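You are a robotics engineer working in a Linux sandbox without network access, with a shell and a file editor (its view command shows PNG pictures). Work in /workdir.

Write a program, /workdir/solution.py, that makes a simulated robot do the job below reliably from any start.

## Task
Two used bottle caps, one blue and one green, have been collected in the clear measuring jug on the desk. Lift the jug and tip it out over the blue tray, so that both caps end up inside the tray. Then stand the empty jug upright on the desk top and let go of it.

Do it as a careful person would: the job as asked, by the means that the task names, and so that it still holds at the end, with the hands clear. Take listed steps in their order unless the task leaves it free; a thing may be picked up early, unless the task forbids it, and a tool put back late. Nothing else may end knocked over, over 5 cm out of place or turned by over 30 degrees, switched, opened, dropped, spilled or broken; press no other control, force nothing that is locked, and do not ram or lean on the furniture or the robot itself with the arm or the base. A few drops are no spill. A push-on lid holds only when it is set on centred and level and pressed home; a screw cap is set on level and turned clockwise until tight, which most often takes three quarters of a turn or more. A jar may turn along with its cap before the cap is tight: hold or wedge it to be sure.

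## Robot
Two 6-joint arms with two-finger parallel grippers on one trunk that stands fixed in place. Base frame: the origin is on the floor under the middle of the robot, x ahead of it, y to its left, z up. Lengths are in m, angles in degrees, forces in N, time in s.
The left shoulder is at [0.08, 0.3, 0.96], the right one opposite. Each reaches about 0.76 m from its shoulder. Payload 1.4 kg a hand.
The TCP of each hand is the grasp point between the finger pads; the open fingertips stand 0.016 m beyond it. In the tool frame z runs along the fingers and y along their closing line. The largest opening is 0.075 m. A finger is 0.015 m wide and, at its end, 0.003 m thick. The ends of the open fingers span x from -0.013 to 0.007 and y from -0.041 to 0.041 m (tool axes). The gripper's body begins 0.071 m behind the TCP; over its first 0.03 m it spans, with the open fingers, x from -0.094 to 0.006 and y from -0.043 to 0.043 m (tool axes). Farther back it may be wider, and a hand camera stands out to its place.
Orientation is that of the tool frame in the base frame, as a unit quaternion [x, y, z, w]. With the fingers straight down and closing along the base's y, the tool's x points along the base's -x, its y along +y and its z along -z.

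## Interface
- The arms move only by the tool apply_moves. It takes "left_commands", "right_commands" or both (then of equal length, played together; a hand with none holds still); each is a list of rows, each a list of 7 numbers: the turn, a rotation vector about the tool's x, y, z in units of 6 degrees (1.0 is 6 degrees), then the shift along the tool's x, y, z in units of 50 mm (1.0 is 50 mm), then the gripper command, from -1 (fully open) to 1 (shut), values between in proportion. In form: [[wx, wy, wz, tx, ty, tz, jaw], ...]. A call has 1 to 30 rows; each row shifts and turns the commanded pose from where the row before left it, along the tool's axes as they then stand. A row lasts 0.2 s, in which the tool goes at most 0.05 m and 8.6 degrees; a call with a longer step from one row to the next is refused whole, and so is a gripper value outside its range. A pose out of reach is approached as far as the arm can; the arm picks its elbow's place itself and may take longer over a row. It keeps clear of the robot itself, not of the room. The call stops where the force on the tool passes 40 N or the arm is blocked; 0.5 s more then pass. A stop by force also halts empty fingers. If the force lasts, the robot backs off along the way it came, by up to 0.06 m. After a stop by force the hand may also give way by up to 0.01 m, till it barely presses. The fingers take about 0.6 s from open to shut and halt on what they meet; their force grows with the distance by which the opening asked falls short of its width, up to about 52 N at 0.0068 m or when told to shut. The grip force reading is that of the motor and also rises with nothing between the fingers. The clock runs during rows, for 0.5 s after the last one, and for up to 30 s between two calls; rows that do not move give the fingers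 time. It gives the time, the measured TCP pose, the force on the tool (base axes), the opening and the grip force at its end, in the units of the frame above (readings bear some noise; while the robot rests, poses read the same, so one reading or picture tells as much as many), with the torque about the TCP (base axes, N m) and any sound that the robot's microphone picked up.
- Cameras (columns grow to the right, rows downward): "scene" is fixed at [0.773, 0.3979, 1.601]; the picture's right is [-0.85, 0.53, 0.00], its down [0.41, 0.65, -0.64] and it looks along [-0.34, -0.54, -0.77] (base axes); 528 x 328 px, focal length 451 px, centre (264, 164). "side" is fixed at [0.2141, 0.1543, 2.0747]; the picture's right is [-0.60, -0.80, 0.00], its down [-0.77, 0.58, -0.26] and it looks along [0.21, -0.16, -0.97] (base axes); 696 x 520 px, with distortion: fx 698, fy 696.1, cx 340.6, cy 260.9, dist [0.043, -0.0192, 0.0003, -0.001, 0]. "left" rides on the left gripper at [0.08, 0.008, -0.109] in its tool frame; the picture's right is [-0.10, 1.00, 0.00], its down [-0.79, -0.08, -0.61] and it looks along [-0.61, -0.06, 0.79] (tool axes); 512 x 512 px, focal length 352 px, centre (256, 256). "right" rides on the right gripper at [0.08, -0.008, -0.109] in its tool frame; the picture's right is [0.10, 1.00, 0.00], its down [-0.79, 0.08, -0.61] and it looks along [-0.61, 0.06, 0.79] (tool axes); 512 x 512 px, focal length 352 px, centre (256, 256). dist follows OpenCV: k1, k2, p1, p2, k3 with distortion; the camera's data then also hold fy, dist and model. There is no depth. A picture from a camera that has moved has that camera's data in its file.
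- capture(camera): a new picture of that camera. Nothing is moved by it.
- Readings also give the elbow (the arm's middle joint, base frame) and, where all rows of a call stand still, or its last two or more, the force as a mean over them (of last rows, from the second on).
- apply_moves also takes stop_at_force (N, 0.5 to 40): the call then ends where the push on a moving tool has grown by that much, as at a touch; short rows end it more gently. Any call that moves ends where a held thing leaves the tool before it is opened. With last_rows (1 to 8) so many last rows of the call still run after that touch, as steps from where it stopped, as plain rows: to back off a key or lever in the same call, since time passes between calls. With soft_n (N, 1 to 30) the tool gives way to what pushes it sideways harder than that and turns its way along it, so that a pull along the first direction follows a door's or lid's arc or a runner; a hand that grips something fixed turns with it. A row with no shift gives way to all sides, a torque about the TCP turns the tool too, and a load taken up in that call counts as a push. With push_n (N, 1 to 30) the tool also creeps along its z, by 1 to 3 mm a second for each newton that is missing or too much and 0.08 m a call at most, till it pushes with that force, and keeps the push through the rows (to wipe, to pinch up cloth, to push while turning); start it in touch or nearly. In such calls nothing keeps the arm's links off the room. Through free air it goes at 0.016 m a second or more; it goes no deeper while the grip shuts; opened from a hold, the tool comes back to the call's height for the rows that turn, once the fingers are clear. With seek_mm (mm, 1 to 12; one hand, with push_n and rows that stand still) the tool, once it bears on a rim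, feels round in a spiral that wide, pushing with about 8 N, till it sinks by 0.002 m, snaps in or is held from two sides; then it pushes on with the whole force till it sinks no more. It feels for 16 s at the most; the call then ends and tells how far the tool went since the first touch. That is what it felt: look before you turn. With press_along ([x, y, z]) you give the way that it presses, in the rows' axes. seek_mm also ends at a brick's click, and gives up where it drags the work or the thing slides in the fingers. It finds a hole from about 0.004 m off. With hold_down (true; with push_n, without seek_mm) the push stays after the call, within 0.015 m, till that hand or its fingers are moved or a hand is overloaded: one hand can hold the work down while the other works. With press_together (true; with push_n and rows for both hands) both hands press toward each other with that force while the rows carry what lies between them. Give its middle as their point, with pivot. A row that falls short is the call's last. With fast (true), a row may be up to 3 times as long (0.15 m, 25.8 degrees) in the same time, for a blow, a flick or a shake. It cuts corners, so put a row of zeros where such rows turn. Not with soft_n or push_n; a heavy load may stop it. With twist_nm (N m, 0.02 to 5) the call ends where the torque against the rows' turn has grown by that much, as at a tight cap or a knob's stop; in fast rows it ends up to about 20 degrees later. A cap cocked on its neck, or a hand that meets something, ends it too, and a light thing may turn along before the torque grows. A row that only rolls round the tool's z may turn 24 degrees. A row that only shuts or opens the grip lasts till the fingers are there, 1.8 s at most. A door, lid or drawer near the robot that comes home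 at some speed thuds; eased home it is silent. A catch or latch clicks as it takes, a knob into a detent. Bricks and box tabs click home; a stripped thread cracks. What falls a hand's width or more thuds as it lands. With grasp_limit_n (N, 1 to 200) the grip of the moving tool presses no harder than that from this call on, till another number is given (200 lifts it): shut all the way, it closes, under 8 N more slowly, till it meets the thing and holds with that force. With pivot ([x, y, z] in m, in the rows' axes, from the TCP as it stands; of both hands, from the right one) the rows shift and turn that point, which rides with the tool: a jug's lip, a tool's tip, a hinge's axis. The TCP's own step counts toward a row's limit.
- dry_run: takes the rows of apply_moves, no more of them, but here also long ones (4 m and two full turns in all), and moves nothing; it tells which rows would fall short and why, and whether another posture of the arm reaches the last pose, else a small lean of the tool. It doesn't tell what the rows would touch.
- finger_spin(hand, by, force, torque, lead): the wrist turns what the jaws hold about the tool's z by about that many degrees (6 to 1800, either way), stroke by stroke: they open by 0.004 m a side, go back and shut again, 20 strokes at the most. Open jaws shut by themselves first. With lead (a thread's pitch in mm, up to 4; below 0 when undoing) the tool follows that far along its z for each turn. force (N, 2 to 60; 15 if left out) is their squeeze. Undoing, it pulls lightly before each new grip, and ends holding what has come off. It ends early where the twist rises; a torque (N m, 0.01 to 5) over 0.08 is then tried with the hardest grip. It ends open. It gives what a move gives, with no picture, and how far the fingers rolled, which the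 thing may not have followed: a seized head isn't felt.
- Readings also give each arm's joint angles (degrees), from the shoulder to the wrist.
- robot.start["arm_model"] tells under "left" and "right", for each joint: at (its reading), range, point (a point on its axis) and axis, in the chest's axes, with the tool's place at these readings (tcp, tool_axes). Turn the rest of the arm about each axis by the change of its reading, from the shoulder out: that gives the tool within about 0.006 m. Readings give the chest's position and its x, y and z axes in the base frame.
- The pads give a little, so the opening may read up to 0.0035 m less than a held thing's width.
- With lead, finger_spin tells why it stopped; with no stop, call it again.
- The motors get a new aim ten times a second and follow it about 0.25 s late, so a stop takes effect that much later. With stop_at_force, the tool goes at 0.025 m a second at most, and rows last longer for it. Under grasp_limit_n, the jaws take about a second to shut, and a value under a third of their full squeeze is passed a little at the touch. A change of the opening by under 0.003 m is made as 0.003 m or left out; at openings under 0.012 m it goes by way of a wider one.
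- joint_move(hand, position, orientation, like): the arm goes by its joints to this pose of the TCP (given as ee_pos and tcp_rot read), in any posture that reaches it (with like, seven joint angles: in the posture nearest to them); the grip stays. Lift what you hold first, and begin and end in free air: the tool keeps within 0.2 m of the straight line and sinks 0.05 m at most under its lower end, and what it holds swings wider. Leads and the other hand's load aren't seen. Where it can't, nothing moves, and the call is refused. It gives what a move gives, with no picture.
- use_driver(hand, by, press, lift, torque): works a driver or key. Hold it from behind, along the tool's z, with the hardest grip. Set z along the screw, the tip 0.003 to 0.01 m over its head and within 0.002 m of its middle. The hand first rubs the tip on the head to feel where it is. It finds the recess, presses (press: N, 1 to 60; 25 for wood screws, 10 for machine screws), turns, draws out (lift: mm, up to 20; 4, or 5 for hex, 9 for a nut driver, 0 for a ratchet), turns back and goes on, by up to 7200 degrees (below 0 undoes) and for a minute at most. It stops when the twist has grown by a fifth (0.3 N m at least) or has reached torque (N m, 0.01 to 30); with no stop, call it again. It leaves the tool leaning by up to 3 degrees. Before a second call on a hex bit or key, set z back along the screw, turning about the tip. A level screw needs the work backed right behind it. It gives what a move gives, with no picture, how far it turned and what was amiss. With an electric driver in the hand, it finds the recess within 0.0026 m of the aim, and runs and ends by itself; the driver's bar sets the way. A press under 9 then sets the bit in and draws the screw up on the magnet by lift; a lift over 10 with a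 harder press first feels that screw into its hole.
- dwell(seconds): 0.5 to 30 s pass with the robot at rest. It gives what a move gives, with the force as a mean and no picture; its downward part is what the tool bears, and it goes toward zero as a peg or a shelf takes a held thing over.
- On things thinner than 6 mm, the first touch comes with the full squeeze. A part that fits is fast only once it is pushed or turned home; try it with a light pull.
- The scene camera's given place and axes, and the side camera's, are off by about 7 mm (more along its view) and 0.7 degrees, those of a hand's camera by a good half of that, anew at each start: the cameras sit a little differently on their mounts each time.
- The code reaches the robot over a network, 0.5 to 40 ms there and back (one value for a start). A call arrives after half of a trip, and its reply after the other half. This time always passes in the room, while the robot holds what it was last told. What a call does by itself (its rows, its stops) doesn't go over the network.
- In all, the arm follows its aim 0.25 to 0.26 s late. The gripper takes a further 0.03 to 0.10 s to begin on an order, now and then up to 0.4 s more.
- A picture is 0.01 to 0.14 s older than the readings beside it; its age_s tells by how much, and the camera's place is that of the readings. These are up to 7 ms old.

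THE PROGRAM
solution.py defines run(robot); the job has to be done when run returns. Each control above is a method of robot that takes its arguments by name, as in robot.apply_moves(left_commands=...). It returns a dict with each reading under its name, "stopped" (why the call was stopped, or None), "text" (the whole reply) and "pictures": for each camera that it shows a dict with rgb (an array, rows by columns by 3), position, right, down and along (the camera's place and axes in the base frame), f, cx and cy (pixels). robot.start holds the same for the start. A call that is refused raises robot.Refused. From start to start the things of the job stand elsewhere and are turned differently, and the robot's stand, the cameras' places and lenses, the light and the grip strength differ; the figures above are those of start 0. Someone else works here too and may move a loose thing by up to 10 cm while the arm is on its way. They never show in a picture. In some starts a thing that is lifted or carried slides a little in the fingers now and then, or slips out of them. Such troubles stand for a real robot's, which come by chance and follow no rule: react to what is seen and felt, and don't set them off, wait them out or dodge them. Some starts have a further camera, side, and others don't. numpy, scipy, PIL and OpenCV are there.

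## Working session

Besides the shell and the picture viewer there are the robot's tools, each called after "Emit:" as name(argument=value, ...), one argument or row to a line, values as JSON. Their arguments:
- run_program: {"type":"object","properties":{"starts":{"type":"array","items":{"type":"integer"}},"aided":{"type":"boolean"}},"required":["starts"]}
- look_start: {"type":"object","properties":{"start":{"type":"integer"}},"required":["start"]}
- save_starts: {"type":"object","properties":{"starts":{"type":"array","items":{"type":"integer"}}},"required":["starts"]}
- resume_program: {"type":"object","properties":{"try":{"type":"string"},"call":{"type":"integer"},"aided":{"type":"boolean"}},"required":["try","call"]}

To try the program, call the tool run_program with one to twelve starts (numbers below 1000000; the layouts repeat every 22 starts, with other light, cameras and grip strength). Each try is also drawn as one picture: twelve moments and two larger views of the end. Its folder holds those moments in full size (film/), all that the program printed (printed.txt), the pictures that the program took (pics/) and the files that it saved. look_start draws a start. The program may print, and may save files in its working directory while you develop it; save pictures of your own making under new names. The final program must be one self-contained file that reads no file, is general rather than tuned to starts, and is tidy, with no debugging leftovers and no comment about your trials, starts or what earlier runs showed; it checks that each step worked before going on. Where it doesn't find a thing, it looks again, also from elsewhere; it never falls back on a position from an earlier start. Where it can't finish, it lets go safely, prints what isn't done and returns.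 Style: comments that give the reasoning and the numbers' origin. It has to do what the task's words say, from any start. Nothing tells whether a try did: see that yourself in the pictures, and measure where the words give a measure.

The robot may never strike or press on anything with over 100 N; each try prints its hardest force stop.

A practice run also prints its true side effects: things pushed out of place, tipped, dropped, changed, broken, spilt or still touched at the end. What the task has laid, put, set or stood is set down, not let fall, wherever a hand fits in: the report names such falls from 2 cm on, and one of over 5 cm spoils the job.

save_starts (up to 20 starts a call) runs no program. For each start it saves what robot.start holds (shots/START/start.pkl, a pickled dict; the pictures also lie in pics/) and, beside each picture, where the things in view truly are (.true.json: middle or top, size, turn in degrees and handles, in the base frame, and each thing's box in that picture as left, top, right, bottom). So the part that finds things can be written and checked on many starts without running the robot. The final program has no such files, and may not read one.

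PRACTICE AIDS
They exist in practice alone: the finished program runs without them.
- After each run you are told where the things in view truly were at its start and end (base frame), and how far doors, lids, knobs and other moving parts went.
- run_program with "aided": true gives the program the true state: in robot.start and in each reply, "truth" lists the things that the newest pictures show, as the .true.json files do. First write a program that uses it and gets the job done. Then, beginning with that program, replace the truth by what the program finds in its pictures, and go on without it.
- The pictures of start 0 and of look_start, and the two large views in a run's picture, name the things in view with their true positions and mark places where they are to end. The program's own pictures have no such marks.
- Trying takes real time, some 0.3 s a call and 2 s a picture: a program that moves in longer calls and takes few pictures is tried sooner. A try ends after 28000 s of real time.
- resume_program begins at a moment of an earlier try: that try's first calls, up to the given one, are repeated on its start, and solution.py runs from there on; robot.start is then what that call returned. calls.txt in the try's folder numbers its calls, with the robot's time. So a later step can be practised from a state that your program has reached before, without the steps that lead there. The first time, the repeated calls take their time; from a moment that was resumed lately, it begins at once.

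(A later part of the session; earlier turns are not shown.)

```bash
cd /workdir && cat p4_job.py
```

```text
# ------------------------------------------------------------------------------------------ the job

ATTEMPTS = 8                                # fresh starts after a setback, before giving up
ROLL = 100                                  # fingers above and below the bar, the camera beside the rim
NARROW = 0.041                              # 15 mm to spare on both sides of the bar, clear of the wall
EASED = 0.022                               # the bar is free to turn between the pads, but is still guided
# The way in, in the jug's frame: the TCP's place, then the fingers' heading and least pitch. The
# lower finger has to pass between the wall and the handle's upright, which leaves 3 mm on either
# side of x = 0.077, so each stop is half as far out as the one before and takes a new picture.
# The first stop is high enough to clear the rim even if someone has moved the jug meanwhile.
WAY_IN = [((0.053, -0.130, 0.205), 104, 28), ((0.073, -0.070, 0.146), 98, 10),
          ((0.077, -0.036, 0.135), 84, 0), ((0.077, -0.018, 0.135), 84, 0), ((0.077, -0.001, 0.135), 84, 0)]
MIRROR = np.diag([1.0, -1.0, 1.0, 1.0])     # the same way in from the handle's other side
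# The bar and the start of the bend hold the fingers 9 to 14 mm apart. Less is the bar's edge alone
# between their tips, more is the bar cocked between the pads.
FIRM_WIDTH = (0.0088, 0.0165)
EMPTY_WIDTH = 0.003
SHALLOW = 0.009                             # with the TCP this far short of it, half the bar is still held
WRIST_ROOM = 15                             # how far the wrist can roll on beyond ROLL, to undo a swing
# Held upright, the jug's weight twists it in the fingers. Tipped until its centre of mass lies under
# the handle's bend, it hangs there without twist, and its wall still slopes up by 31 for the caps.
HANGING = 55
HEEL = np.array([-FOOT_RADIUS, 0.0, 0.0])   # the edge of the foot across from the handle
# Heights of the heel: upright, too low for the jug to swing or fall far; hanging, high enough for
# the arm's errors to fit between it and the tray's rim.
HOVER, CLEAR = 0.015, TRAY_RIM_Z - DESK_Z + 0.028
FULL_TIP = 125                              # caps slide once the wall slopes by 20; this makes it 39
# The pour, a tip for each row: up to the level, on at half that speed so that the caps are not
# thrown, a pause for them to slide out, and back.
POUR = np.r_[HANGING:90:7, 90:FULL_TIP:3.5, [FULL_TIP] * 4, FULL_TIP:HANGING:-7, HANGING][1:]
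LOOKOUTS = [(0.6, 0.0), (0.55, -0.3), (0.55, 0.3)]      # hand views of these cover the desk within reach


def overlook(arm, xy, distance=0.21, pitch=45):
    """A pose that points at a place on the desk from high enough to pass over the jug."""
    target = np.r_[xy, DESK_Z + JUG_HEIGHT / 2]
    poses = [shift(*target) @ pointing(bearing(target - arm.shoulder), p, ROLL) @ shift(z=-distance)
             for p in sorted(range(40, 91, 5), key=lambda p: abs(p - pitch))]
    return max(poses, key=lambda pose: min(arm.margin(pose), 4))


def way_in(arm, jug, mirrored):
    """The stops in the jug's frame, each pitched no more than the wrist needs, and their margin."""
    stops, margins = [], []
    for place, heading, least in WAY_IN:
        poses = [shift(*place) @ pointing(heading, pitch, ROLL) for pitch in range(least, least + 24, 2)]
        if mirrored:
            poses = [MIRROR @ pose @ MIRROR for pose in poses]
        stops.append(max(poses, key=lambda pose: min(arm.margin(jug @ pose), 3)))
        margins.append(arm.margin(jug @ stops[-1]))
    return stops, min(margins[2:])


def poised(place, tip, height=None):
    """The jug over a place, tipped by a roll of the wrist; the more it is tipped, the higher its heel."""
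    if height is None:
        height = np.interp(tip, (0, HANGING), (HOVER, CLEAR))
    pose = swung(tip, BAR_MIDDLE)
    return place @ shift(z=height - carried(pose, HEEL)[0, 2]) @ pose


def tipped(tray, heading, aside, tip):
    """The jug tipped over the tray, toward a side of its mouth that lies by aside off the spout."""
    lowest = turn('z', aside)
    pose = turn('z', heading) @ lowest @ turn('y', -tip) @ np.linalg.inv(lowest)
    lip, heel = carried(pose @ lowest, np.array([[-SPOUT_REACH, 0, JUG_HEIGHT], HEEL]))
    # The caps fly on by some 5 cm, so the lip stays that far short of the tray's middle.
    over = tray[:2, 3] + 0.05 * turn('z', heading + aside)[:2, 0]
    return shift(*(over - lip[:2]), DESK_Z + CLEAR - min(lip[2], heel[2])) @ pose


def plan_pour(arm, tray, grip):
    """The jug's heading and the side of its mouth to pour over, within the joints' limits."""
    def margin(heading, aside):
        tips = np.linspace(HANGING, FULL_TIP, 5)
        return arm.margin(*(tipped(tray, heading, aside, tip) @ grip for tip in tips))

    # The more the fingers point upward, the less the jug's weight draws it toward their tips.
    for aside in sorted(range(-30, 31, 5), key=lambda aside: -(tipped(tray, 0, aside, 90) @ grip)[2, 2]):
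        best, heading = max((margin(heading, aside), heading) for heading in range(0, 360, 10))
        if best > 3:
            return heading, aside
    raise Setback('the tray is out of reach for pouring')


class Job:
    def __init__(self, robot):
        self.robot = robot
        self.right, self.left = Arm(robot, 'right'), Arm(robot, 'left')
        self.arm = self.right
        self.jug = None                     # where it stood when last seen, in this run
        self.tray = None
        self.grip = None                    # the tool's pose in the jug's frame, while the jug is held
        self.first_grip = None              # the same as it was when the fingers shut
        self.stand = None                   # where it was taken from
        self.empty_sag = None
        self.stops = []                     # the way in as far as it has been gone, to back out along
        self.desk_views = []
        self.poured = False

    # -- looking

    def fixed_views(self):
        return [View(self.robot.capture(camera=name)['pictures'][name])
                for name in ('scene', 'side') if name in self.robot.start['pictures']]

    def travel(self, arm, goal):
        """A long move: first straight up, until the fingertips pass over the jug."""
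        rise = max(0.0, DESK_Z + JUG_HEIGHT + 0.05 - arm.pose[2, 3])
        arm.move(shift(z=rise) @ arm.pose, goal, step=0.04)

    def park(self, arm):
        """Drawn in and turned outward: clear of the work and out of the fixed cameras' way."""
        outward = turn('z', 35 * np.sign(arm.shoulder[1]))
        self.travel(arm, shift(*arm.shoulder) @ outward @ shift(0.28, 0, 0.08) @ pointing(0, 55, 0))

    def use(self, arm):
        if arm is not self.arm:
            self.park(self.arm)
            self.arm = arm

    def look_at(self, xy, **how):
        """A hand picture of a place, by the arm in use unless only the other one reaches it."""
        arms = (self.arm, self.left if self.arm is self.right else self.right)
        self.use(max(arms, key=lambda arm: min(arm.margin(overlook(arm, xy, **how)), 0)))
        self.arm.opening = OPEN
        self.travel(self.arm, overlook(self.arm, xy, **how))
        return self.arm.look()

    def survey(self):
        """Find the tray and the jug. Tells whether there is a cap in the jug."""
        views = self.fixed_views()
        self.desk_views += views
        self.tray = find_tray(views)
        for xy in LOOKOUTS:
            if self.tray is None:
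                self.tray = find_tray([self.look_at(xy, distance=0.32)])
        if self.tray is None:
            raise NotSeen('the tray is not to be seen')
        for xy in self.places_for_jug(views):
            view = self.look_at(xy)
            caps = find_caps(view, self.tray)
            if caps is not None and np.linalg.norm(caps - xy) > 0.06:       # it was moved meanwhile
                xy, view = caps, self.look_at(caps)
                caps = find_caps(view, self.tray)
            # Without caps to give it away, it may stand anywhere in the 10 cm around.
            guesses = [xy] + [xy + 0.07 * turn('z', a)[:2, 0] for a in range(0, 360, 60)]
            best, found = GOOD_FIT, None
            for guess in guesses if caps is None else [caps]:
                quality, jug = locate(view, guess)
                if quality > best and lean(jug) < 15:
                    best, found = quality, jug
                if best > SURE_FIT:
                    break
            if found is not None:
                self.jug = found
                return holds_a_cap(view, found)
        raise NotSeen('the jug is not to be seen standing on the desk')

    def places_for_jug(self, views):
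        """Places worth a close look, the likeliest first."""
        pairs = [xy for xy in (find_caps(view, self.tray) for view in views) if xy is not None]
        last_seen = [] if self.jug is None else [self.jug[:2, 3]]
        yield from last_seen + pairs if self.poured else pairs + last_seen
        for xy in LOOKOUTS:
            caps = find_caps(self.look_at(xy, distance=0.32), self.tray)
            if caps is not None:
                yield caps

    # -- taking hold

    def take(self):
        """Steer the fingers onto the handle's top bar, shut them and lift the jug."""
        def ease(choice):
            return min(way_in(choice[0], self.jug, choice[1])[1], 3)

        arm, mirrored = max(((arm, mirrored) for arm in (self.arm, self.right, self.left)
                             for mirrored in (False, True)), key=ease)
        if ease((arm, mirrored)) < -2:
            raise Setback("the jug's handle is out of reach")
        if arm is not self.arm:
            self.use(arm)
            self.jug = locate(self.look_at(self.jug[:2, 3]), self.jug[:2, 3])[1]
        stops = way_in(arm, self.jug, mirrored)[0]
        plan_pour(arm, self.tray, stops[-1])                # no use lifting what cannot be poured
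        for k, stop in enumerate(stops):
            arm.opening = OPEN if k == 0 else NARROW
            self.stops.append(stop)
            for _ in range(3):
                arm.move(self.jug @ stop, step=(0.03, 0.02, 0.012, 0.006, 0.006)[k])
                self.follow(*((0.009, 2.5) if k == 0 else (0.004, 1.5)))
                miss = (np.linalg.inv(self.jug) @ arm.pose - stop)[:3, 3]
                if k < 2 or (np.abs(miss) < (0.004, 0.005, 0.007)).all():
                    break
        self.stand, self.empty_sag = self.jug, arm.sag
        self.grip = self.first_grip = np.linalg.inv(self.jug) @ arm.pose
        arm.grip(SHUT)
        self.check_hold()
        # The first 35 mm mostly take up the arm's sag under the load, which is then allowed for.
        self.carry(shift(z=0.035) @ self.stand, step=0.015)
        self.carry(*(poised(self.stand, tip) for tip in np.linspace(0, HANGING, 9)[1:]))
        self.check_hold()

    def follow(self, metres, degrees):
        """Fit the standing jug anew in the hand's picture."""
        view = self.arm.look()
        quality, jug = track(view, self.jug, metres, degrees)
        if quality < GOOD_FIT:
            quality, jug = track(view, self.jug, 2.5 * metres, 2 * degrees)
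        if quality < GOOD_FIT:
            raise Setback('the jug is not where it was')
        self.jug = jug

    def see_grip(self):
        """Look how the jug sits in the fingers by now."""
        if self.arm.width < EMPTY_WIDTH:
            raise Setback('the jug is not in the fingers')
        quality, jug = find_held(self.arm.look(), self.arm.pose, self.grip, self.first_grip)
        if quality > GOOD_HELD_FIT:
            self.grip = np.linalg.inv(jug) @ self.arm.pose

    def tilt(self):
        """How far the jug has swung down in the fingers beyond what the wrist can make up for."""
        axis = (self.first_grip @ np.linalg.inv(self.grip))[:3, 2]
        return max(0.0, np.degrees(np.arctan2(-axis[0], axis[2])) - WRIST_ROOM)

    def held_jug(self):
        return self.arm.pose @ np.linalg.inv(self.grip)

    def check_hold(self):
        """Small slides are allowed for; after a large one the jug is set down and taken anew."""
        self.see_grip()
        if self.tilt():
            raise Setback('the jug no longer sits square in the fingers')
        if not FIRM_WIDTH[0] < self.arm.width < FIRM_WIDTH[1]:
            raise Setback(f'the hold on the handle is not firm (opening {1000 * self.arm.width:.1f} mm)')
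        if self.grip[1, 3] * np.sign(self.grip[1, 2]) < -SHALLOW:
            raise Setback('the handle sits too near the fingertips')

    def carry(self, *jugs, **how):
        self.arm.move(*(jug @ self.grip for jug in jugs), **how)

    # -- pouring

    def pour(self):
        """Carry the jug over the tray, wherever that is by now, and tip it out."""
        for _ in range(3):
            planned = (self.tray, *plan_pour(self.arm, self.tray, self.grip))
            self.carry(tipped(*planned, HANGING))
            self.check_hold()
            views = self.fixed_views()
            tray = find_tray(views)         # None where the arm hides too much of it
            if tray is None or np.linalg.norm(tray[:2, 3] - self.tray[:2, 3]) < 0.025:
                break
            self.tray = tray
        else:
            raise Setback('the tray does not stay in its place')
        self.desk_views += views
        self.poured = True
        self.carry(*(tipped(*planned, tip) for tip in POUR), step=0.04, degrees=8.0)

    # -- setting down

    def free_place(self):
        """A pose for the jug near where it stood: on bare desk, off the tray and within reach."""
        here = self.stand[:2, 3]
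        cost = np.min([clutter(view, here) for view in self.desk_views[-4:]], axis=0)
        # A crumb of 1 square cm is 0.7 % of the footprint; that is worth going 10 cm for.
        cost += 0.07 * distance_from(here)
        for point, room in ((0, RIM_RADIUS + 0.03), (UPRIGHT_X[0], 0.04)):
            cost += 10 * np.maximum(room - outside_tray(self.tray, PLAN + point * self.stand[:2, 0]), 0)
        coarse = np.s_[::3, ::3]
        for xy in PLAN[coarse].reshape(-1, 2)[np.argsort(cost[coarse], axis=None)[:400]]:
            place = shift(*(xy - here)) @ self.stand
            jugs = poised(place, self.tilt(), 0), poised(place, HANGING)
            if self.arm.margin(*(jug @ self.grip for jug in jugs)) > 3:
                return place
        return self.stand

    def land(self, place):
        """Lower the jug until the desk bears it: upright, or on its heel if the wrist cannot right it."""
        arm, place = self.arm, poised(place, self.tilt(), 0)
        self.carry(place, step=0.005, free=False)
        # Hand the weight over to the desk, then ask for 8 mm more at a time until the hand stays put.
        arm.sag = self.empty_sag
        for depth in 0.008 * np.arange(1, 7):
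            before = arm.pose[2, 3]
            self.carry(shift(z=-depth) @ place, step=0.004, free=False)
            if before - arm.pose[2, 3] < 0.003:
                break

    def rock_upright(self, place):
        """Ease the fingers, so that the jug turns freely on the lower one, and lead it round its heel."""
        self.arm.grip(EASED)
        grips = steps(self.grip, self.first_grip, 0.002, 3)
        leaning = poised(place, self.tilt(), 0)
        turns = np.linspace(0, -self.tilt(), len(grips) + 1)[1:]
        self.arm.move(*(leaning @ swung(by, HEEL) @ grip for by, grip in zip(turns, grips)),
                      step=0.008, free=False)
        self.grip = self.first_grip

    def set_down(self):
        """Bring the jug back, right it close above the desk, stand it down and open the fingers."""
        place = self.stand
        if self.held_jug()[2, 3] > place[2, 3] + 2 * HOVER:
            place = self.free_place()
            self.carry(poised(place, HANGING))
            self.see_grip()
            self.carry(*(poised(place, tip) for tip in np.linspace(HANGING, self.tilt(), 9)[1:]))
        self.see_grip()
        self.land(place)
        if self.tilt():
            self.rock_upright(place)
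        self.jug, self.grip = self.held_jug(), None
        self.arm.grip(NARROW)

    def back_out(self):
        """Leave the handle the way the hand came."""
        stops, self.stops = self.stops[::-1], []
        if len(stops) > 2:
            quality, jug = track(self.arm.look(), self.jug, 0.005, 4)
            if quality > GOOD_FIT:
                self.jug = jug
            self.arm.move(*(self.jug @ stop for stop in stops[1:-2]), step=0.008)
        if stops:
            self.arm.move(*(self.jug @ stop for stop in stops[-2:]), step=0.02)

    def let_go(self):
        """Put down what is held and get the hand clear, after a pour as well as after a setback."""
        if self.grip is not None and self.arm.width < EMPTY_WIDTH:
            self.jug, self.grip, self.stops = self.held_jug(), None, []
            self.arm.sag = self.empty_sag
            self.arm.move(self.arm.pose @ shift(z=-0.06), step=0.015)
        if self.grip is not None:
            self.set_down()
        self.back_out()

    # -- the whole

    def missing_caps(self):
        """The caps that no camera shows in the tray; the hand looks only if the fixed ones fail."""
        missing = {'blue', 'green'}
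        self.park(self.arm)
        for view in self.fixed_views():
            missing -= caps_in_tray(view)
        if missing:
            missing -= caps_in_tray(self.look_at(self.tray[:2, 3], pitch=70))
        return sorted(missing)

    def work(self):
        """Returns what is left undone. Each round begins with a look, which checks the one before."""
        trouble = None
        for _ in range(ATTEMPTS):
            try:
                self.let_go()
                has_caps = self.survey()
                if self.poured and not has_caps and outside_tray(self.tray, self.jug[:2, 3]) > 0:
                    return [f'the {colour} cap is not seen in the tray' for colour in self.missing_caps()]
                trouble = 'the jug was not seen empty on the desk after the last pour'
                self.take()
                self.pour()
            except Setback as setback:
                print(f'Setback: {setback}.')
                if isinstance(setback, NotSeen) and str(setback) == trouble:
                    break                   # a second search from all sides has not found it either
                trouble = str(setback)
        return [trouble] + ([] if self.poured else ['the caps are not poured out'])


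def run(robot):
    job = Job(robot)
    undone = []
    try:
        job.park(job.left)
        undone = job.work()
        job.let_go()
        job.park(job.arm)
    except (Setback, robot.Refused) as trouble:
        undone.append(f'the hand could not be taken clear: {trouble}')
    print('Not done: ' + '; '.join(undone) + '.' if undone else
          'Done: both caps are in the tray and the empty jug stands on the desk.')
```

```bash
cd /workdir && cat p3_vis.py
```

```text
# ----------------------------------------------------------------------------------------- pictures

class View:
    """A picture, freed of its lens's distortion, with its camera's geometry."""

    def __init__(self, picture):
        self.rgb = np.asarray(picture['rgb'], np.float32)
        self.size = np.array(self.rgb.shape[1::-1])
        self.position = np.array(picture['position'], float)
        self.axes = Rotation.from_matrix([picture[k] for k in ('right', 'down', 'along')]).as_matrix()
        self.focal = picture['f']
        self.lens = np.array([[self.focal, 0, picture['cx'] - 0.5],     # pixel middles are whole numbers
                              [0, picture.get('fy', self.focal), picture['cy'] - 0.5], [0, 0, 1]])
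        if 'dist' in picture:
            source = cv2.initUndistortRectifyMap(self.lens, np.array(picture['dist'], float), None, self.lens,
                                                 self.rgb.shape[1::-1], cv2.CV_32FC1)
            self.rgb = cv2.remap(self.rgb, *source, cv2.INTER_CUBIC, borderMode=cv2.BORDER_REPLICATE).clip(0)

    def project(self, points, poses=np.eye(4)):
        """The pixels of points, which are given in a pose's frame; for one pose or a stack of them."""
        camera = (self.lens @ self.axes @ shift(*-self.position)[:3] @ poses).astype(np.float32)
        rays = camera[..., :3] @ points.reshape(-1, 3).T.astype(np.float32) + camera[..., 3:]
        pixels = rays[..., :2, :] / np.maximum(rays[..., 2:, :], 1e-3)
        return np.swapaxes(pixels, -1, -2).reshape(poses.shape[:-2] + points.shape[:-1] + (2,))

    def shows(self, pixels, border=2):
        return ((pixels > border) & (pixels < self.size - 1 - border)).all(-1)

    def plan(self, height):
        """The picture laid onto the level PLAN at that height, and where it covers it.

        Colours are shares of the picture's own grey, which takes out exposure and colour cast.
        """
        pixels = self.project(np.dstack([PLAN, np.full(PLAN.shape[:2], height)]))
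        seen = self.shows(pixels)
        brightness = self.rgb.mean(2)
        grey = np.median(self.rgb[brightness >= np.median(brightness)], axis=0) + 1
        colours = cv2.remap(self.rgb, np.ascontiguousarray(pixels), None, cv2.INTER_LINEAR) / grey
        return (colours * seen[..., None]).astype(np.float32), seen


def sample(maps, channel, pixels, smooth=True):
    """A stack of maps read between its pixels or, which is quicker, at the nearest ones."""
    rows, columns = maps.shape[1:]
    x = np.clip(pixels[..., 0], 0, columns - 1.001)
    y = np.clip(pixels[..., 1], 0, rows - 1.001)
    i, j = (np.floor(x), np.floor(y)) if smooth else (np.rint(x), np.rint(y))
    at = (j * columns + i).astype(int) + channel * rows * columns
    if not smooth:
        return maps.take(at)
    upper, lower = (maps.take(k) * (1 - x + i) + maps.take(k + 1) * (x - i) for k in (at, at + columns))
    return upper + (lower - upper) * (y - j)


# The camera sits some millimetres off its stated place. These are the offsets tried, in its own
# axes, and the outline of a fingertip as it sees it (tool axes, y from the pad's face outward).
MOUNT_OFFSETS = np.mgrid[-11:11.1:0.5, -11:11.1:0.5, -16:16.1].reshape(3, -1).T / 1000
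FINGERTIP = np.array([[6, 6, -4], [6, 2.4, 16], [6, 0.2, 16], [-4, 0.2, 16], [-17.5, 0.2, 1]]) / 1000


def mount_votes(view, tool, width):
    """For each offset, how well the black fingertips then lie on dark-to-bright edges."""
    down, right = np.gradient(cv2.GaussianBlur(np.log(view.rgb.mean(2) + 10), (0, 0), 1))
    offsets = (MOUNT_OFFSETS @ view.axes)[:, None]
    votes = 0
    for side in (-1, 1):
        corners = carried(tool, (FINGERTIP + [0, width / 2, 0]) * [1, side, 1])
        for a, b, count in zip(corners, corners[1:], (12, 2, 6, 6)):
            dx, dy = side * unit(view.project(b) - view.project(a))
            edge = np.tanh((down * dx - right * dy) / 0.15)
            points = a + np.outer((np.arange(count) + 0.5) / count, b - a)
            votes = votes + sample(edge[None], 0, view.project(points - offsets)).sum(1)
    return votes


# ----------------------------------------------------------------- tray, caps and desk, by colour

CELL = 0.003                                # about one pixel of the fixed cameras on the desk
PLAN = np.moveaxis(np.mgrid[0:1.1:CELL, -0.9:0.9:CELL], 0, -1)      # all that the arms can reach


def tones(colours):
    """Red, green and blue as logarithms, so that their differences do not change in a shadow."""
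    return np.moveaxis(np.log(colours + 0.1), -1, 0)


def disc(radius):
    span = np.arange(-np.ceil(radius / CELL), np.ceil(radius / CELL) + 1) * CELL
    return np.clip((radius - np.hypot(*np.meshgrid(span, span))) / CELL + 0.5, 0, 1).astype(np.float32)


def weighted(values, kernel):
    kernel = (kernel / np.abs(kernel).sum()).astype(np.float32)
    return cv2.filter2D(values.astype(np.float32), -1, kernel, borderType=cv2.BORDER_CONSTANT)


def peak(values):
    return np.unravel_index(values.argmax(), values.shape)


def distance_from(xy):
    return np.linalg.norm(PLAN - xy, axis=-1)


def outside_tray(tray, xy):
    """How far points lie outside the tray's rim; below zero inside it."""
    return (np.abs((xy - tray[:2, 3]) @ tray[:2, :2]) - TRAY_SIZE / 2).max(-1)


def find_tray(views):
    """The pose of a rectangle of the tray's size that is blue inside and not blue around, or None."""
    votes = voters = 0
    for view in views:
        colours, seen = view.plan(TRAY_RIM_Z)
        red, _, blue = tones(colours)
        is_blue = blue - red > 0.45         # the tray has about 1, grey things 0
        # Black and white things may be the robot in front of the tray, so they have no vote.
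        votes_here = seen & (is_blue | ((colours.mean(2) > 0.37) & (colours.mean(2) < 1.5)))
        votes = votes + np.where(is_blue, 1, -1) * votes_here
        voters = voters + votes_here
    votes = (votes / np.maximum(voters, 1))[::2, ::2]
    patch = np.moveaxis(np.mgrid[-36:37, -36:37], 0, -1) * 2 * CELL
    best, tray = 0.3, None                  # a tray in full view scores 0.9, a half hidden one 0.4
    for heading in range(0, 180, 3):
        outside = outside_tray(turn('z', heading), patch)
        inner = np.clip(0.5 - outside / (2 * CELL), 0, 1)
        fit = weighted(votes, inner - 0.5 * (1 - inner) * (outside < 0.03))
        if fit.max() > best:
            best, tray = fit.max(), shift(*PLAN[::2, ::2][peak(fit)], DESK_Z) @ turn('z', heading)
    return tray


def cap_spots(view, floor_z):
    """Two maps: how much bluer, and how much greener, a cap-sized spot is than its surroundings."""
    colours, seen = view.plan(floor_z + CAP_HEIGHT + WALL)
    red, green, blue = tones(colours)
    around = [np.round(2 * CAP_RADIUS / CELL * turn('z', a)[:2, 0]).astype(int) for a in range(0, 360, 45)]
    spots = []
    for tint in (blue - (red + green) / 2, green - np.maximum(red, blue)):
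        middle = weighted(tint, disc(0.8 * CAP_RADIUS))
        # One neighbour may be the cap's mirror image in the jug's wall; the second strongest counts.
        ring = np.sort([np.roll(middle, offset, (0, 1)) for offset in around], axis=0)[-2]
        spots.append(np.maximum(middle - np.maximum(ring, 0), 0) * seen)
    return spots


def find_caps(view, tray):
    """The middle between a blue and a green cap that lie together outside the tray, or None."""
    blue, green = cap_spots(view, DESK_Z)
    if tray is not None:
        blue, green = (spots * (outside_tray(tray, PLAN) > 0.01) for spots in (blue, green))
    apart = 2 * (FOOT_RADIUS - CAP_RADIUS) + 0.005          # as far as the jug's floor allows
    pair = np.sqrt(blue * cv2.dilate(green, (disc(apart) > 0.5).astype(np.uint8)))
    if pair.max() < 0.23:                   # caps behind glass give 0.3 to 0.8, other things under 0.2
        return None
    first = PLAN[peak(pair)]
    return (first + PLAN[peak(green * (distance_from(first) < apart + CELL))]) / 2


def holds_a_cap(view, jug):
    """Whether a cap shows on the floor of the jug, which stands or hangs upright."""
    inside = distance_from(jug[:2, 3]) < FOOT_RADIUS
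    blue, green = cap_spots(view, jug[2, 3])
    return blue[inside].max() > 0.3 or green[inside].max() > 0.15


def caps_in_tray(view):
    """The colours of the caps that show through the tray's opening."""
    tray = find_tray([view])
    if tray is None:
        return set()
    colours, seen = view.plan(TRAY_RIM_Z)
    red, green, blue = np.moveaxis(cv2.blur(colours, (2, 2)), -1, 0)
    inside = seen & (outside_tray(tray, PLAN) < -0.012)
    bluish = inside & (blue - red > 0.25)
    # The blue cap is more violet than the tray. This ratio changes with neither shade nor glare.
    hue = (green - red) / np.maximum(blue - red, 0.01)
    masks = {'green': inside & (green > 1.2 * np.maximum(red, blue) + 0.03),
             'blue': bluish & (hue < np.median(hue[bluish]) - 0.08)}
    # A cap on its edge covers about half of a cap's disc.
    return {name for name, mask in masks.items() if weighted(mask, disc(CAP_RADIUS)).max() > 0.25}


def clutter(view, near):
    """For each place, the share of the jug's footprint that does not show bare desk."""
    colours, seen = view.plan(DESK_Z)
    sample_area = seen & (distance_from(near) < 0.15)
    if not sample_area.any():
        return np.ones(PLAN.shape[:2])
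    offset = tones(colours) - np.median(tones(colours)[:, sample_area], axis=1)[:, None, None]
    light = offset.mean(0)
    speck = light - cv2.morphologyEx(light, cv2.MORPH_OPEN, np.ones((13, 13)))      # crumbs up to 4 cm
    # Shadows keep the desk's hue and take at most half of its light.
    odd = ~seen | (speck > 0.25) | (light > 0.45) | (light < -0.7) | (np.ptp(offset, axis=0) > 0.3)
    return weighted(odd, disc(FOOT_RADIUS + 0.02))          # 2 cm for the fixed cameras' error


# ---------------------------------------------------------------------------- the jug, by its edges

BINS = 12                                   # directions told apart in half a turn
EDGE, LINE, INK, BLANK = range(4)           # what a piece of the wire model looks like
SPACING = 8                                 # pixels between its pieces, about the edge filters' length
GOOD_FIT, SURE_FIT = 0.35, 0.45             # a true fit scores 0.45 to 0.85, chance 0.2 to 0.35
GOOD_HELD_FIT = 0.4                         # in the fingers a true fit scores over 0.5, chance under 0.3


def edge_maps(view, distance):
    """Evidence for edges (both senses), thin lines and red ink in each direction, at three blurs."""
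    level = np.percentile(view.rgb.mean(2), 70)
    logs = np.log(view.rgb + 0.25 * level + 1)
    light, red = logs.mean(2), logs[..., 0] - logs[..., 1:].mean(2)
    # The black fingers have far stronger edges than glass has; they are blanked out.
    black = (cv2.blur(view.rgb.max(2), (3, 3)) < 0.38 * level) & (cv2.blur(red, (3, 3)) < np.median(red) + 0.2)
    black = cv2.morphologyEx(black.astype(np.uint8), cv2.MORPH_OPEN, np.ones((3, 3)))
    black = cv2.dilate(black, np.ones((7, 7))) > 0

    def response(image, kernel):
        """In units of the picture's grain, so that dim and bright pictures score alike."""
        value = cv2.filter2D(image, -1, (kernel - kernel.mean()).astype(np.float32))
        return value / (1.48 * np.median(np.abs(value[~black][::7])) + 1e-6)

    ink = np.clip(0.0008 * view.focal / max(distance - 0.07, 0.05), 1.2, 4.5)    # half a tick's width
    y, x = np.mgrid[-12:13, -12:13]
    maps = np.zeros((4, BINS) + light.shape, np.float32)
    for k, angle in enumerate(np.arange(BINS) * np.pi / BINS):
        along, across = x * np.cos(angle) + y * np.sin(angle), y * np.cos(angle) - x * np.sin(angle)
        window = np.exp(-(along / 4.5) ** 2 / 2 - across ** 2 / 2)
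        rise, line = response(light, across * window), response(light, (1 - across ** 2) * window)
        stroke = (1 - (across / ink) ** 2) * np.exp(-(along / 3) ** 2 / 2 - (across / ink) ** 2 / 2)
        # At its outline the glass is darker than what lies beside it, with a dark seam.
        maps[:, k] = (0.8 * rise - 0.6 * line, -0.8 * rise - 0.6 * line,
                      np.hypot(0.5 * rise, line), 0.7 * response(red, stroke))
    # Strong edges count little more than faint ones, and busy places, which fit anything, not at all.
    maps = np.log1p(np.maximum(maps, 0) ** 2 / 4).reshape((-1,) + light.shape)
    for group in np.split(maps, [2 * BINS, 3 * BINS]):
        group -= cv2.blur(group.mean(0), (9, 9))
    maps = np.tanh(maps / 2)
    maps[:, black] = maps[:, [0, 1, -2, -1]] = maps[:, :, [0, 1, -2, -1]] = 0
    return [maps] + [np.array([cv2.GaussianBlur(cv2.dilate(m, np.ones((k, k))), (0, 0), k / 2.5) for m in maps])
                     for k in (3, 7)]


def wall_radius(z):
    return FOOT_RADIUS + (RIM_RADIUS - FOOT_RADIUS) * z / JUG_HEIGHT


def on_wall(angle, z, inset=0.0):
    angle, z = np.broadcast_arrays(np.radians(angle), z)
    radius = wall_radius(z) - inset
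    return np.stack([radius * np.cos(angle), radius * np.sin(angle), z], -1)


def body_lines(eye):
    """The outer and inner outline, the rim and the foot's near edge, as seen from eye (jug frame)."""
    facing, heights = bearing(eye), (0.004, JUG_HEIGHT - 0.003)
    lines = [(on_wall(np.linspace(-145, 145, 41), JUG_HEIGHT + 0.001, WALL), LINE),     # less the spout
             (on_wall(facing + np.linspace(-80, 80, 19), 0.001), EDGE)]
    for inset, look, count in ((0, EDGE, 29), (WALL, LINE, 10)):
        graze = np.degrees(np.arccos(min(1, (wall_radius(eye[2]) - inset) / np.hypot(*eye[:2]))))
        z = np.linspace(*heights, count)
        lines += [(on_wall(facing + graze, z, inset), look), (on_wall(facing - graze, z[::-1], inset), look)]
    return lines


def handle_lines(eye):
    """The handle's outline and the scale's ticks, which together give the jug's heading."""
    arc = np.radians(np.linspace(0, 90, 8))
    corner_x, _, corner_z = BEND_CENTRE
    x = np.r_[np.linspace(*UPRIGHT_X, 17)[:-1], corner_x + BEND_RADIUS * np.cos(arc),
              np.linspace(corner_x, RIM_RADIUS + WALL, 5)[1:]]
    z = np.r_[np.linspace(UPRIGHT_END_Z, corner_z, 17)[:-1], corner_z + BEND_RADIUS * np.sin(arc), [BAR_Z] * 4]
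    spine = np.c_[x, 0 * x, z]
    along = unit(np.gradient(spine, axis=0))
    normal = unit(np.cross(along, spine - eye))

    def farthest(direction, along):
        """The point of the bar's section (a superellipse of power 3) farthest out that way, and how far."""
        half_axes = np.stack(np.broadcast_arrays(np.cross([0, 1, 0], along) * BAR_THICK, [0, BAR_WIDE, 0])) / 2
        share = (direction * half_axes).sum(-1)
        extent = (np.abs(share) ** 1.5).sum(0) ** (1 / 1.5)
        return ((np.sign(share) * np.sqrt(np.abs(share) / extent))[..., None] * half_axes).sum(0), extent

    side = farthest(normal, along)[0]
    lines = [(spine - side, EDGE), ((spine + side)[::-1], EDGE)]
    # The upright's free end is a dome, as deep as the bar is thick.
    downward = unit(np.cross(normal[0], spine[0] - eye))
    arc = np.radians(np.linspace(15, 165, 9))[:, None]
    outward = np.cos(arc) * normal[0] - np.sin(arc) * downward * np.sign(downward[2])
    side, extent = farthest(outward, along[:1])
    dome = np.c_[side[:, :2] * extent[:, None], BAR_THICK ** 2 * outward[:, 2]]
    lines.append((spine[0] + dome / np.hypot(extent, BAR_THICK * outward[:, 2])[:, None], EDGE))
    for k, z in enumerate(TICK_Z):
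        # The blank beyond both ends keeps a tick from sliding onto the numerals.
        end = TICK_TO[k % 2]
        lines += [(on_wall(np.linspace(TICK_FROM, end, 4 + 2 * (k % 2)), z), INK),
                  (on_wall([TICK_FROM - 3.5, TICK_FROM], z), BLANK), (on_wall([end, end + 3.5], z), BLANK)]
    return lines


def respaced(points, pixels):
    """A line's points set anew, SPACING apart in the picture: a line counts as much as it is long."""
    gone = np.cumsum(np.r_[0, np.minimum(np.linalg.norm(np.diff(pixels, axis=0), axis=1), 100)])
    marks = np.linspace(0, gone[-1], 2 + int(gone[-1] / SPACING))
    return np.stack([np.interp(marks, gone, along) for along in points.T], 1)


class Sketch:
    """The wire model as it looks at one pose. It scores poses near that one."""

    def __init__(self, view, maps, jug, parts=(body_lines, handle_lines)):
        self.view, self.maps = view, maps
        eye = (view.position - jug[:3, 3]) @ jug[:3, :3]
        lines = [(respaced(points, view.project(points, jug)), look)
                 for part in parts for points, look in part(eye)]
        starts, ends = (np.vstack([points[cut] for points, _ in lines]) for cut in (np.s_[:-1], np.s_[1:]))
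        look = np.concatenate([[look] * (len(points) - 1) for points, look in lines])
        self.points = (starts + ends) / 2
        self.pixels = view.project(self.points, jug)
        run = view.project(ends, jug) - self.pixels
        direction = np.round(bearing(run.T) / 180 * BINS).astype(int)
        self.channel = np.where(look == EDGE, direction % (2 * BINS),
                                direction % BINS + np.where(look == LINE, 2, 3) * BINS)
        self.weight = np.where(look == BLANK, -0.7, 1.0)

    def score(self, jugs, blur):
        used = self.view.shows(self.pixels, -60) & ((self.weight > 0) | (blur == 0))
        pixels = self.view.project(self.points[used], jugs)
        return sample(self.maps[blur], self.channel[used], pixels, smooth=blur == 0) @ self.weight[used]

    def quality(self):
        """The mean evidence along the lines, where they are in the picture and not blanked out."""
        evidence = sample(self.maps[0], self.channel, self.pixels)[self.weight > 0]
        return evidence.sum() / max(np.count_nonzero(evidence), 25)


def track(view, guess, metres, degrees, maps=None):
    """Fit the jug near a guess that is uncertain by so much at the handle. Gives quality and pose."""
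    maps = maps or edge_maps(view, np.linalg.norm(carried(guess, BAR_MIDDLE / 2) - view.position))
    random = np.random.default_rng(0)
    spread, pivot = np.repeat([metres, np.radians(degrees)], 3), carried(guess, BAR_MIDDLE)[0]

    def poses(x):
        return nudged(guess, x * spread, pivot)

    def scores(sketch, x, blur):
        return sketch.score(poses(x), blur) - 0.5 * (x * x).sum(-1)

    # Search steps are sized by how many pixels they move the model, not by metres.
    first = Sketch(view, maps, guess)
    shown = view.shows(first.pixels)
    slopes = (view.project(first.points, poses(0.01 * np.eye(6))) - first.pixels)[:, shown] / 0.01
    metric = np.einsum('ipk,jpk->ij', slopes, slopes) / max(shown.sum(), 1)

    def climb(x, *stages):
        """Cross-entropy search; a stage gives its step in pixels, its blur and its rounds."""
        for pixels, blur, rounds in stages:
            sketch = Sketch(view, maps, poses(x))
            cover = np.linalg.inv(metric / pixels ** 2 + 2 * np.eye(6))
            for _ in range(rounds):
                tried = random.standard_normal((200, 6)) @ np.linalg.cholesky(cover).T
                best = tried[np.argsort(-scores(sketch, x + tried, blur))[:25]]
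                x, cover = x + best.mean(0), (cover + best.T @ best / len(best)) / 2
        return scores(sketch, x, 0), tuple(x)

    tried, seeds = 1.2 * random.standard_normal((6000, 6)), []
    for x in tried[np.argsort(-scores(first, tried, 2))[:300]]:
        if len(seeds) < 8 and all((x - seed) @ metric @ (x - seed) > 7 ** 2 for seed in seeds):
            seeds.append(x)
    best = max(climb(seed, (3, 2, 6), (2, 1, 8), (1, 0, 6)) for seed in seeds)
    for pixels in (3, 1.5, 3, 1.5):
        best = max(best, climb(np.array(best[1]), (pixels, 1, 8), (1, 0, 10)))
    jug = poses(np.array(best[1]))
    # The round body fits at any heading, so the handle has to convince by itself.
    return min(Sketch(view, maps, jug, [part]).quality() for part in (body_lines, handle_lines)), jug


def locate(view, xy):
    """Find the jug standing within 4 cm of xy, whichever way it is turned. Gives quality and pose."""
    upright = shift(*xy, DESK_Z)
    maps = edge_maps(view, np.linalg.norm(upright[:3, 3] + [0, 0, JUG_HEIGHT / 2] - view.position))
    random = np.random.default_rng(0)
    # First the round body. The camera is turned some degrees from its reading, which shows as the
    # jug swung about the camera.
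    body = Sketch(view, maps, upright, [body_lines])
    spread = np.r_[0.018, 0.018, 0.005, np.radians([2.5, 2.5, 2.5])]
    jugs = nudged(upright, spread * random.standard_normal((12000, 6)), view.position)
    for keep, blur, jitter in ((400, 2, 0.12), (150, 1, 0.08), (60, 1, 0.05)):
        jugs = jugs[np.argsort(-body.score(jugs, blur))[:keep]]
        tried = np.array([nudged(jugs, jitter * spread * random.standard_normal((keep, 6)), view.position)
                          for _ in range(12)] + [jugs])
        jugs = tried[body.score(tried, 1).argmax(0), np.arange(keep)]
    # Then the handle, all round; the three best headings that differ get a full fit.
    found, bodies = [], body.score(jugs, 1)
    for heading in range(0, 360, 3):
        turned = jugs @ turn('z', heading)
        total = bodies + Sketch(view, maps, turned[bodies.argmax()], [handle_lines]).score(turned, 1)
        found.append((total.max(), heading, turned[total.argmax()]))
    chosen = {}
    for _, heading, jug in sorted(found, key=lambda fit: -fit[0]):
        if len(chosen) < 3 and all(abs((heading - other + 180) % 360 - 180) > 12 for other in chosen):
            chosen[heading] = jug
    return max((track(view, jug, 0.005, 2.5, maps) for jug in chosen.values()), key=lambda fit: fit[0])


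def find_held(view, tool, grip, first_grip):
    """Fit the jug at the fingers, also if it has turned in them since. Gives quality and pose."""
    last = tool @ np.linalg.inv(grip)
    maps = edge_maps(view, np.linalg.norm(carried(last, BAR_MIDDLE / 2) - view.position))
    random = np.random.default_rng(0)

    def fit(guess):
        # The handle lies behind the glass here and hardly shows, so all the lines count as one.
        jug = track(view, guess, 0.004, 3, maps)[1]
        sketch = Sketch(view, maps, jug)
        return sketch.score(jug, 0), sketch.quality(), jug

    fits = [fit(last)]
    spin, move = between(last @ grip, fits[0][2] @ grip)
    if fits[0][1] > GOOD_HELD_FIT and np.linalg.norm(spin) < 3 and np.linalg.norm(move) < 0.003:
        return fits[0][1:]
    # It can twist between the pads, and swing down about them or with its bend sliding over them.
    rough, spread = [], np.r_[0.005, 0.002, 0.005, np.radians([2, 4, 4])]
    pinch = first_grip[:3, 3]
    for pivot, swings in ((pinch, range(-10, 41, 10)), (BEND_CENTRE, range(20, 91, 10))):
        for swing in swings:
            for twist in range(-20, 21, 10):
                twisted = nudged(swung(swing, pivot), np.radians([0, 0, 0, 0, 0, twist]), pinch)
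                held = np.linalg.inv(first_grip) @ twisted
                jugs = tool @ nudged(held, spread * random.standard_normal((1500, 6)), np.zeros(3))
                scores = Sketch(view, maps, tool @ held).score(jugs, 2)
                rough.append((scores.max(), jugs[scores.argmax()]))
    fits += [fit(jug) for _, jug in sorted(rough, key=lambda found: -found[0])[:5]]
    return max(fits, key=lambda found: found[0])[1:]
```

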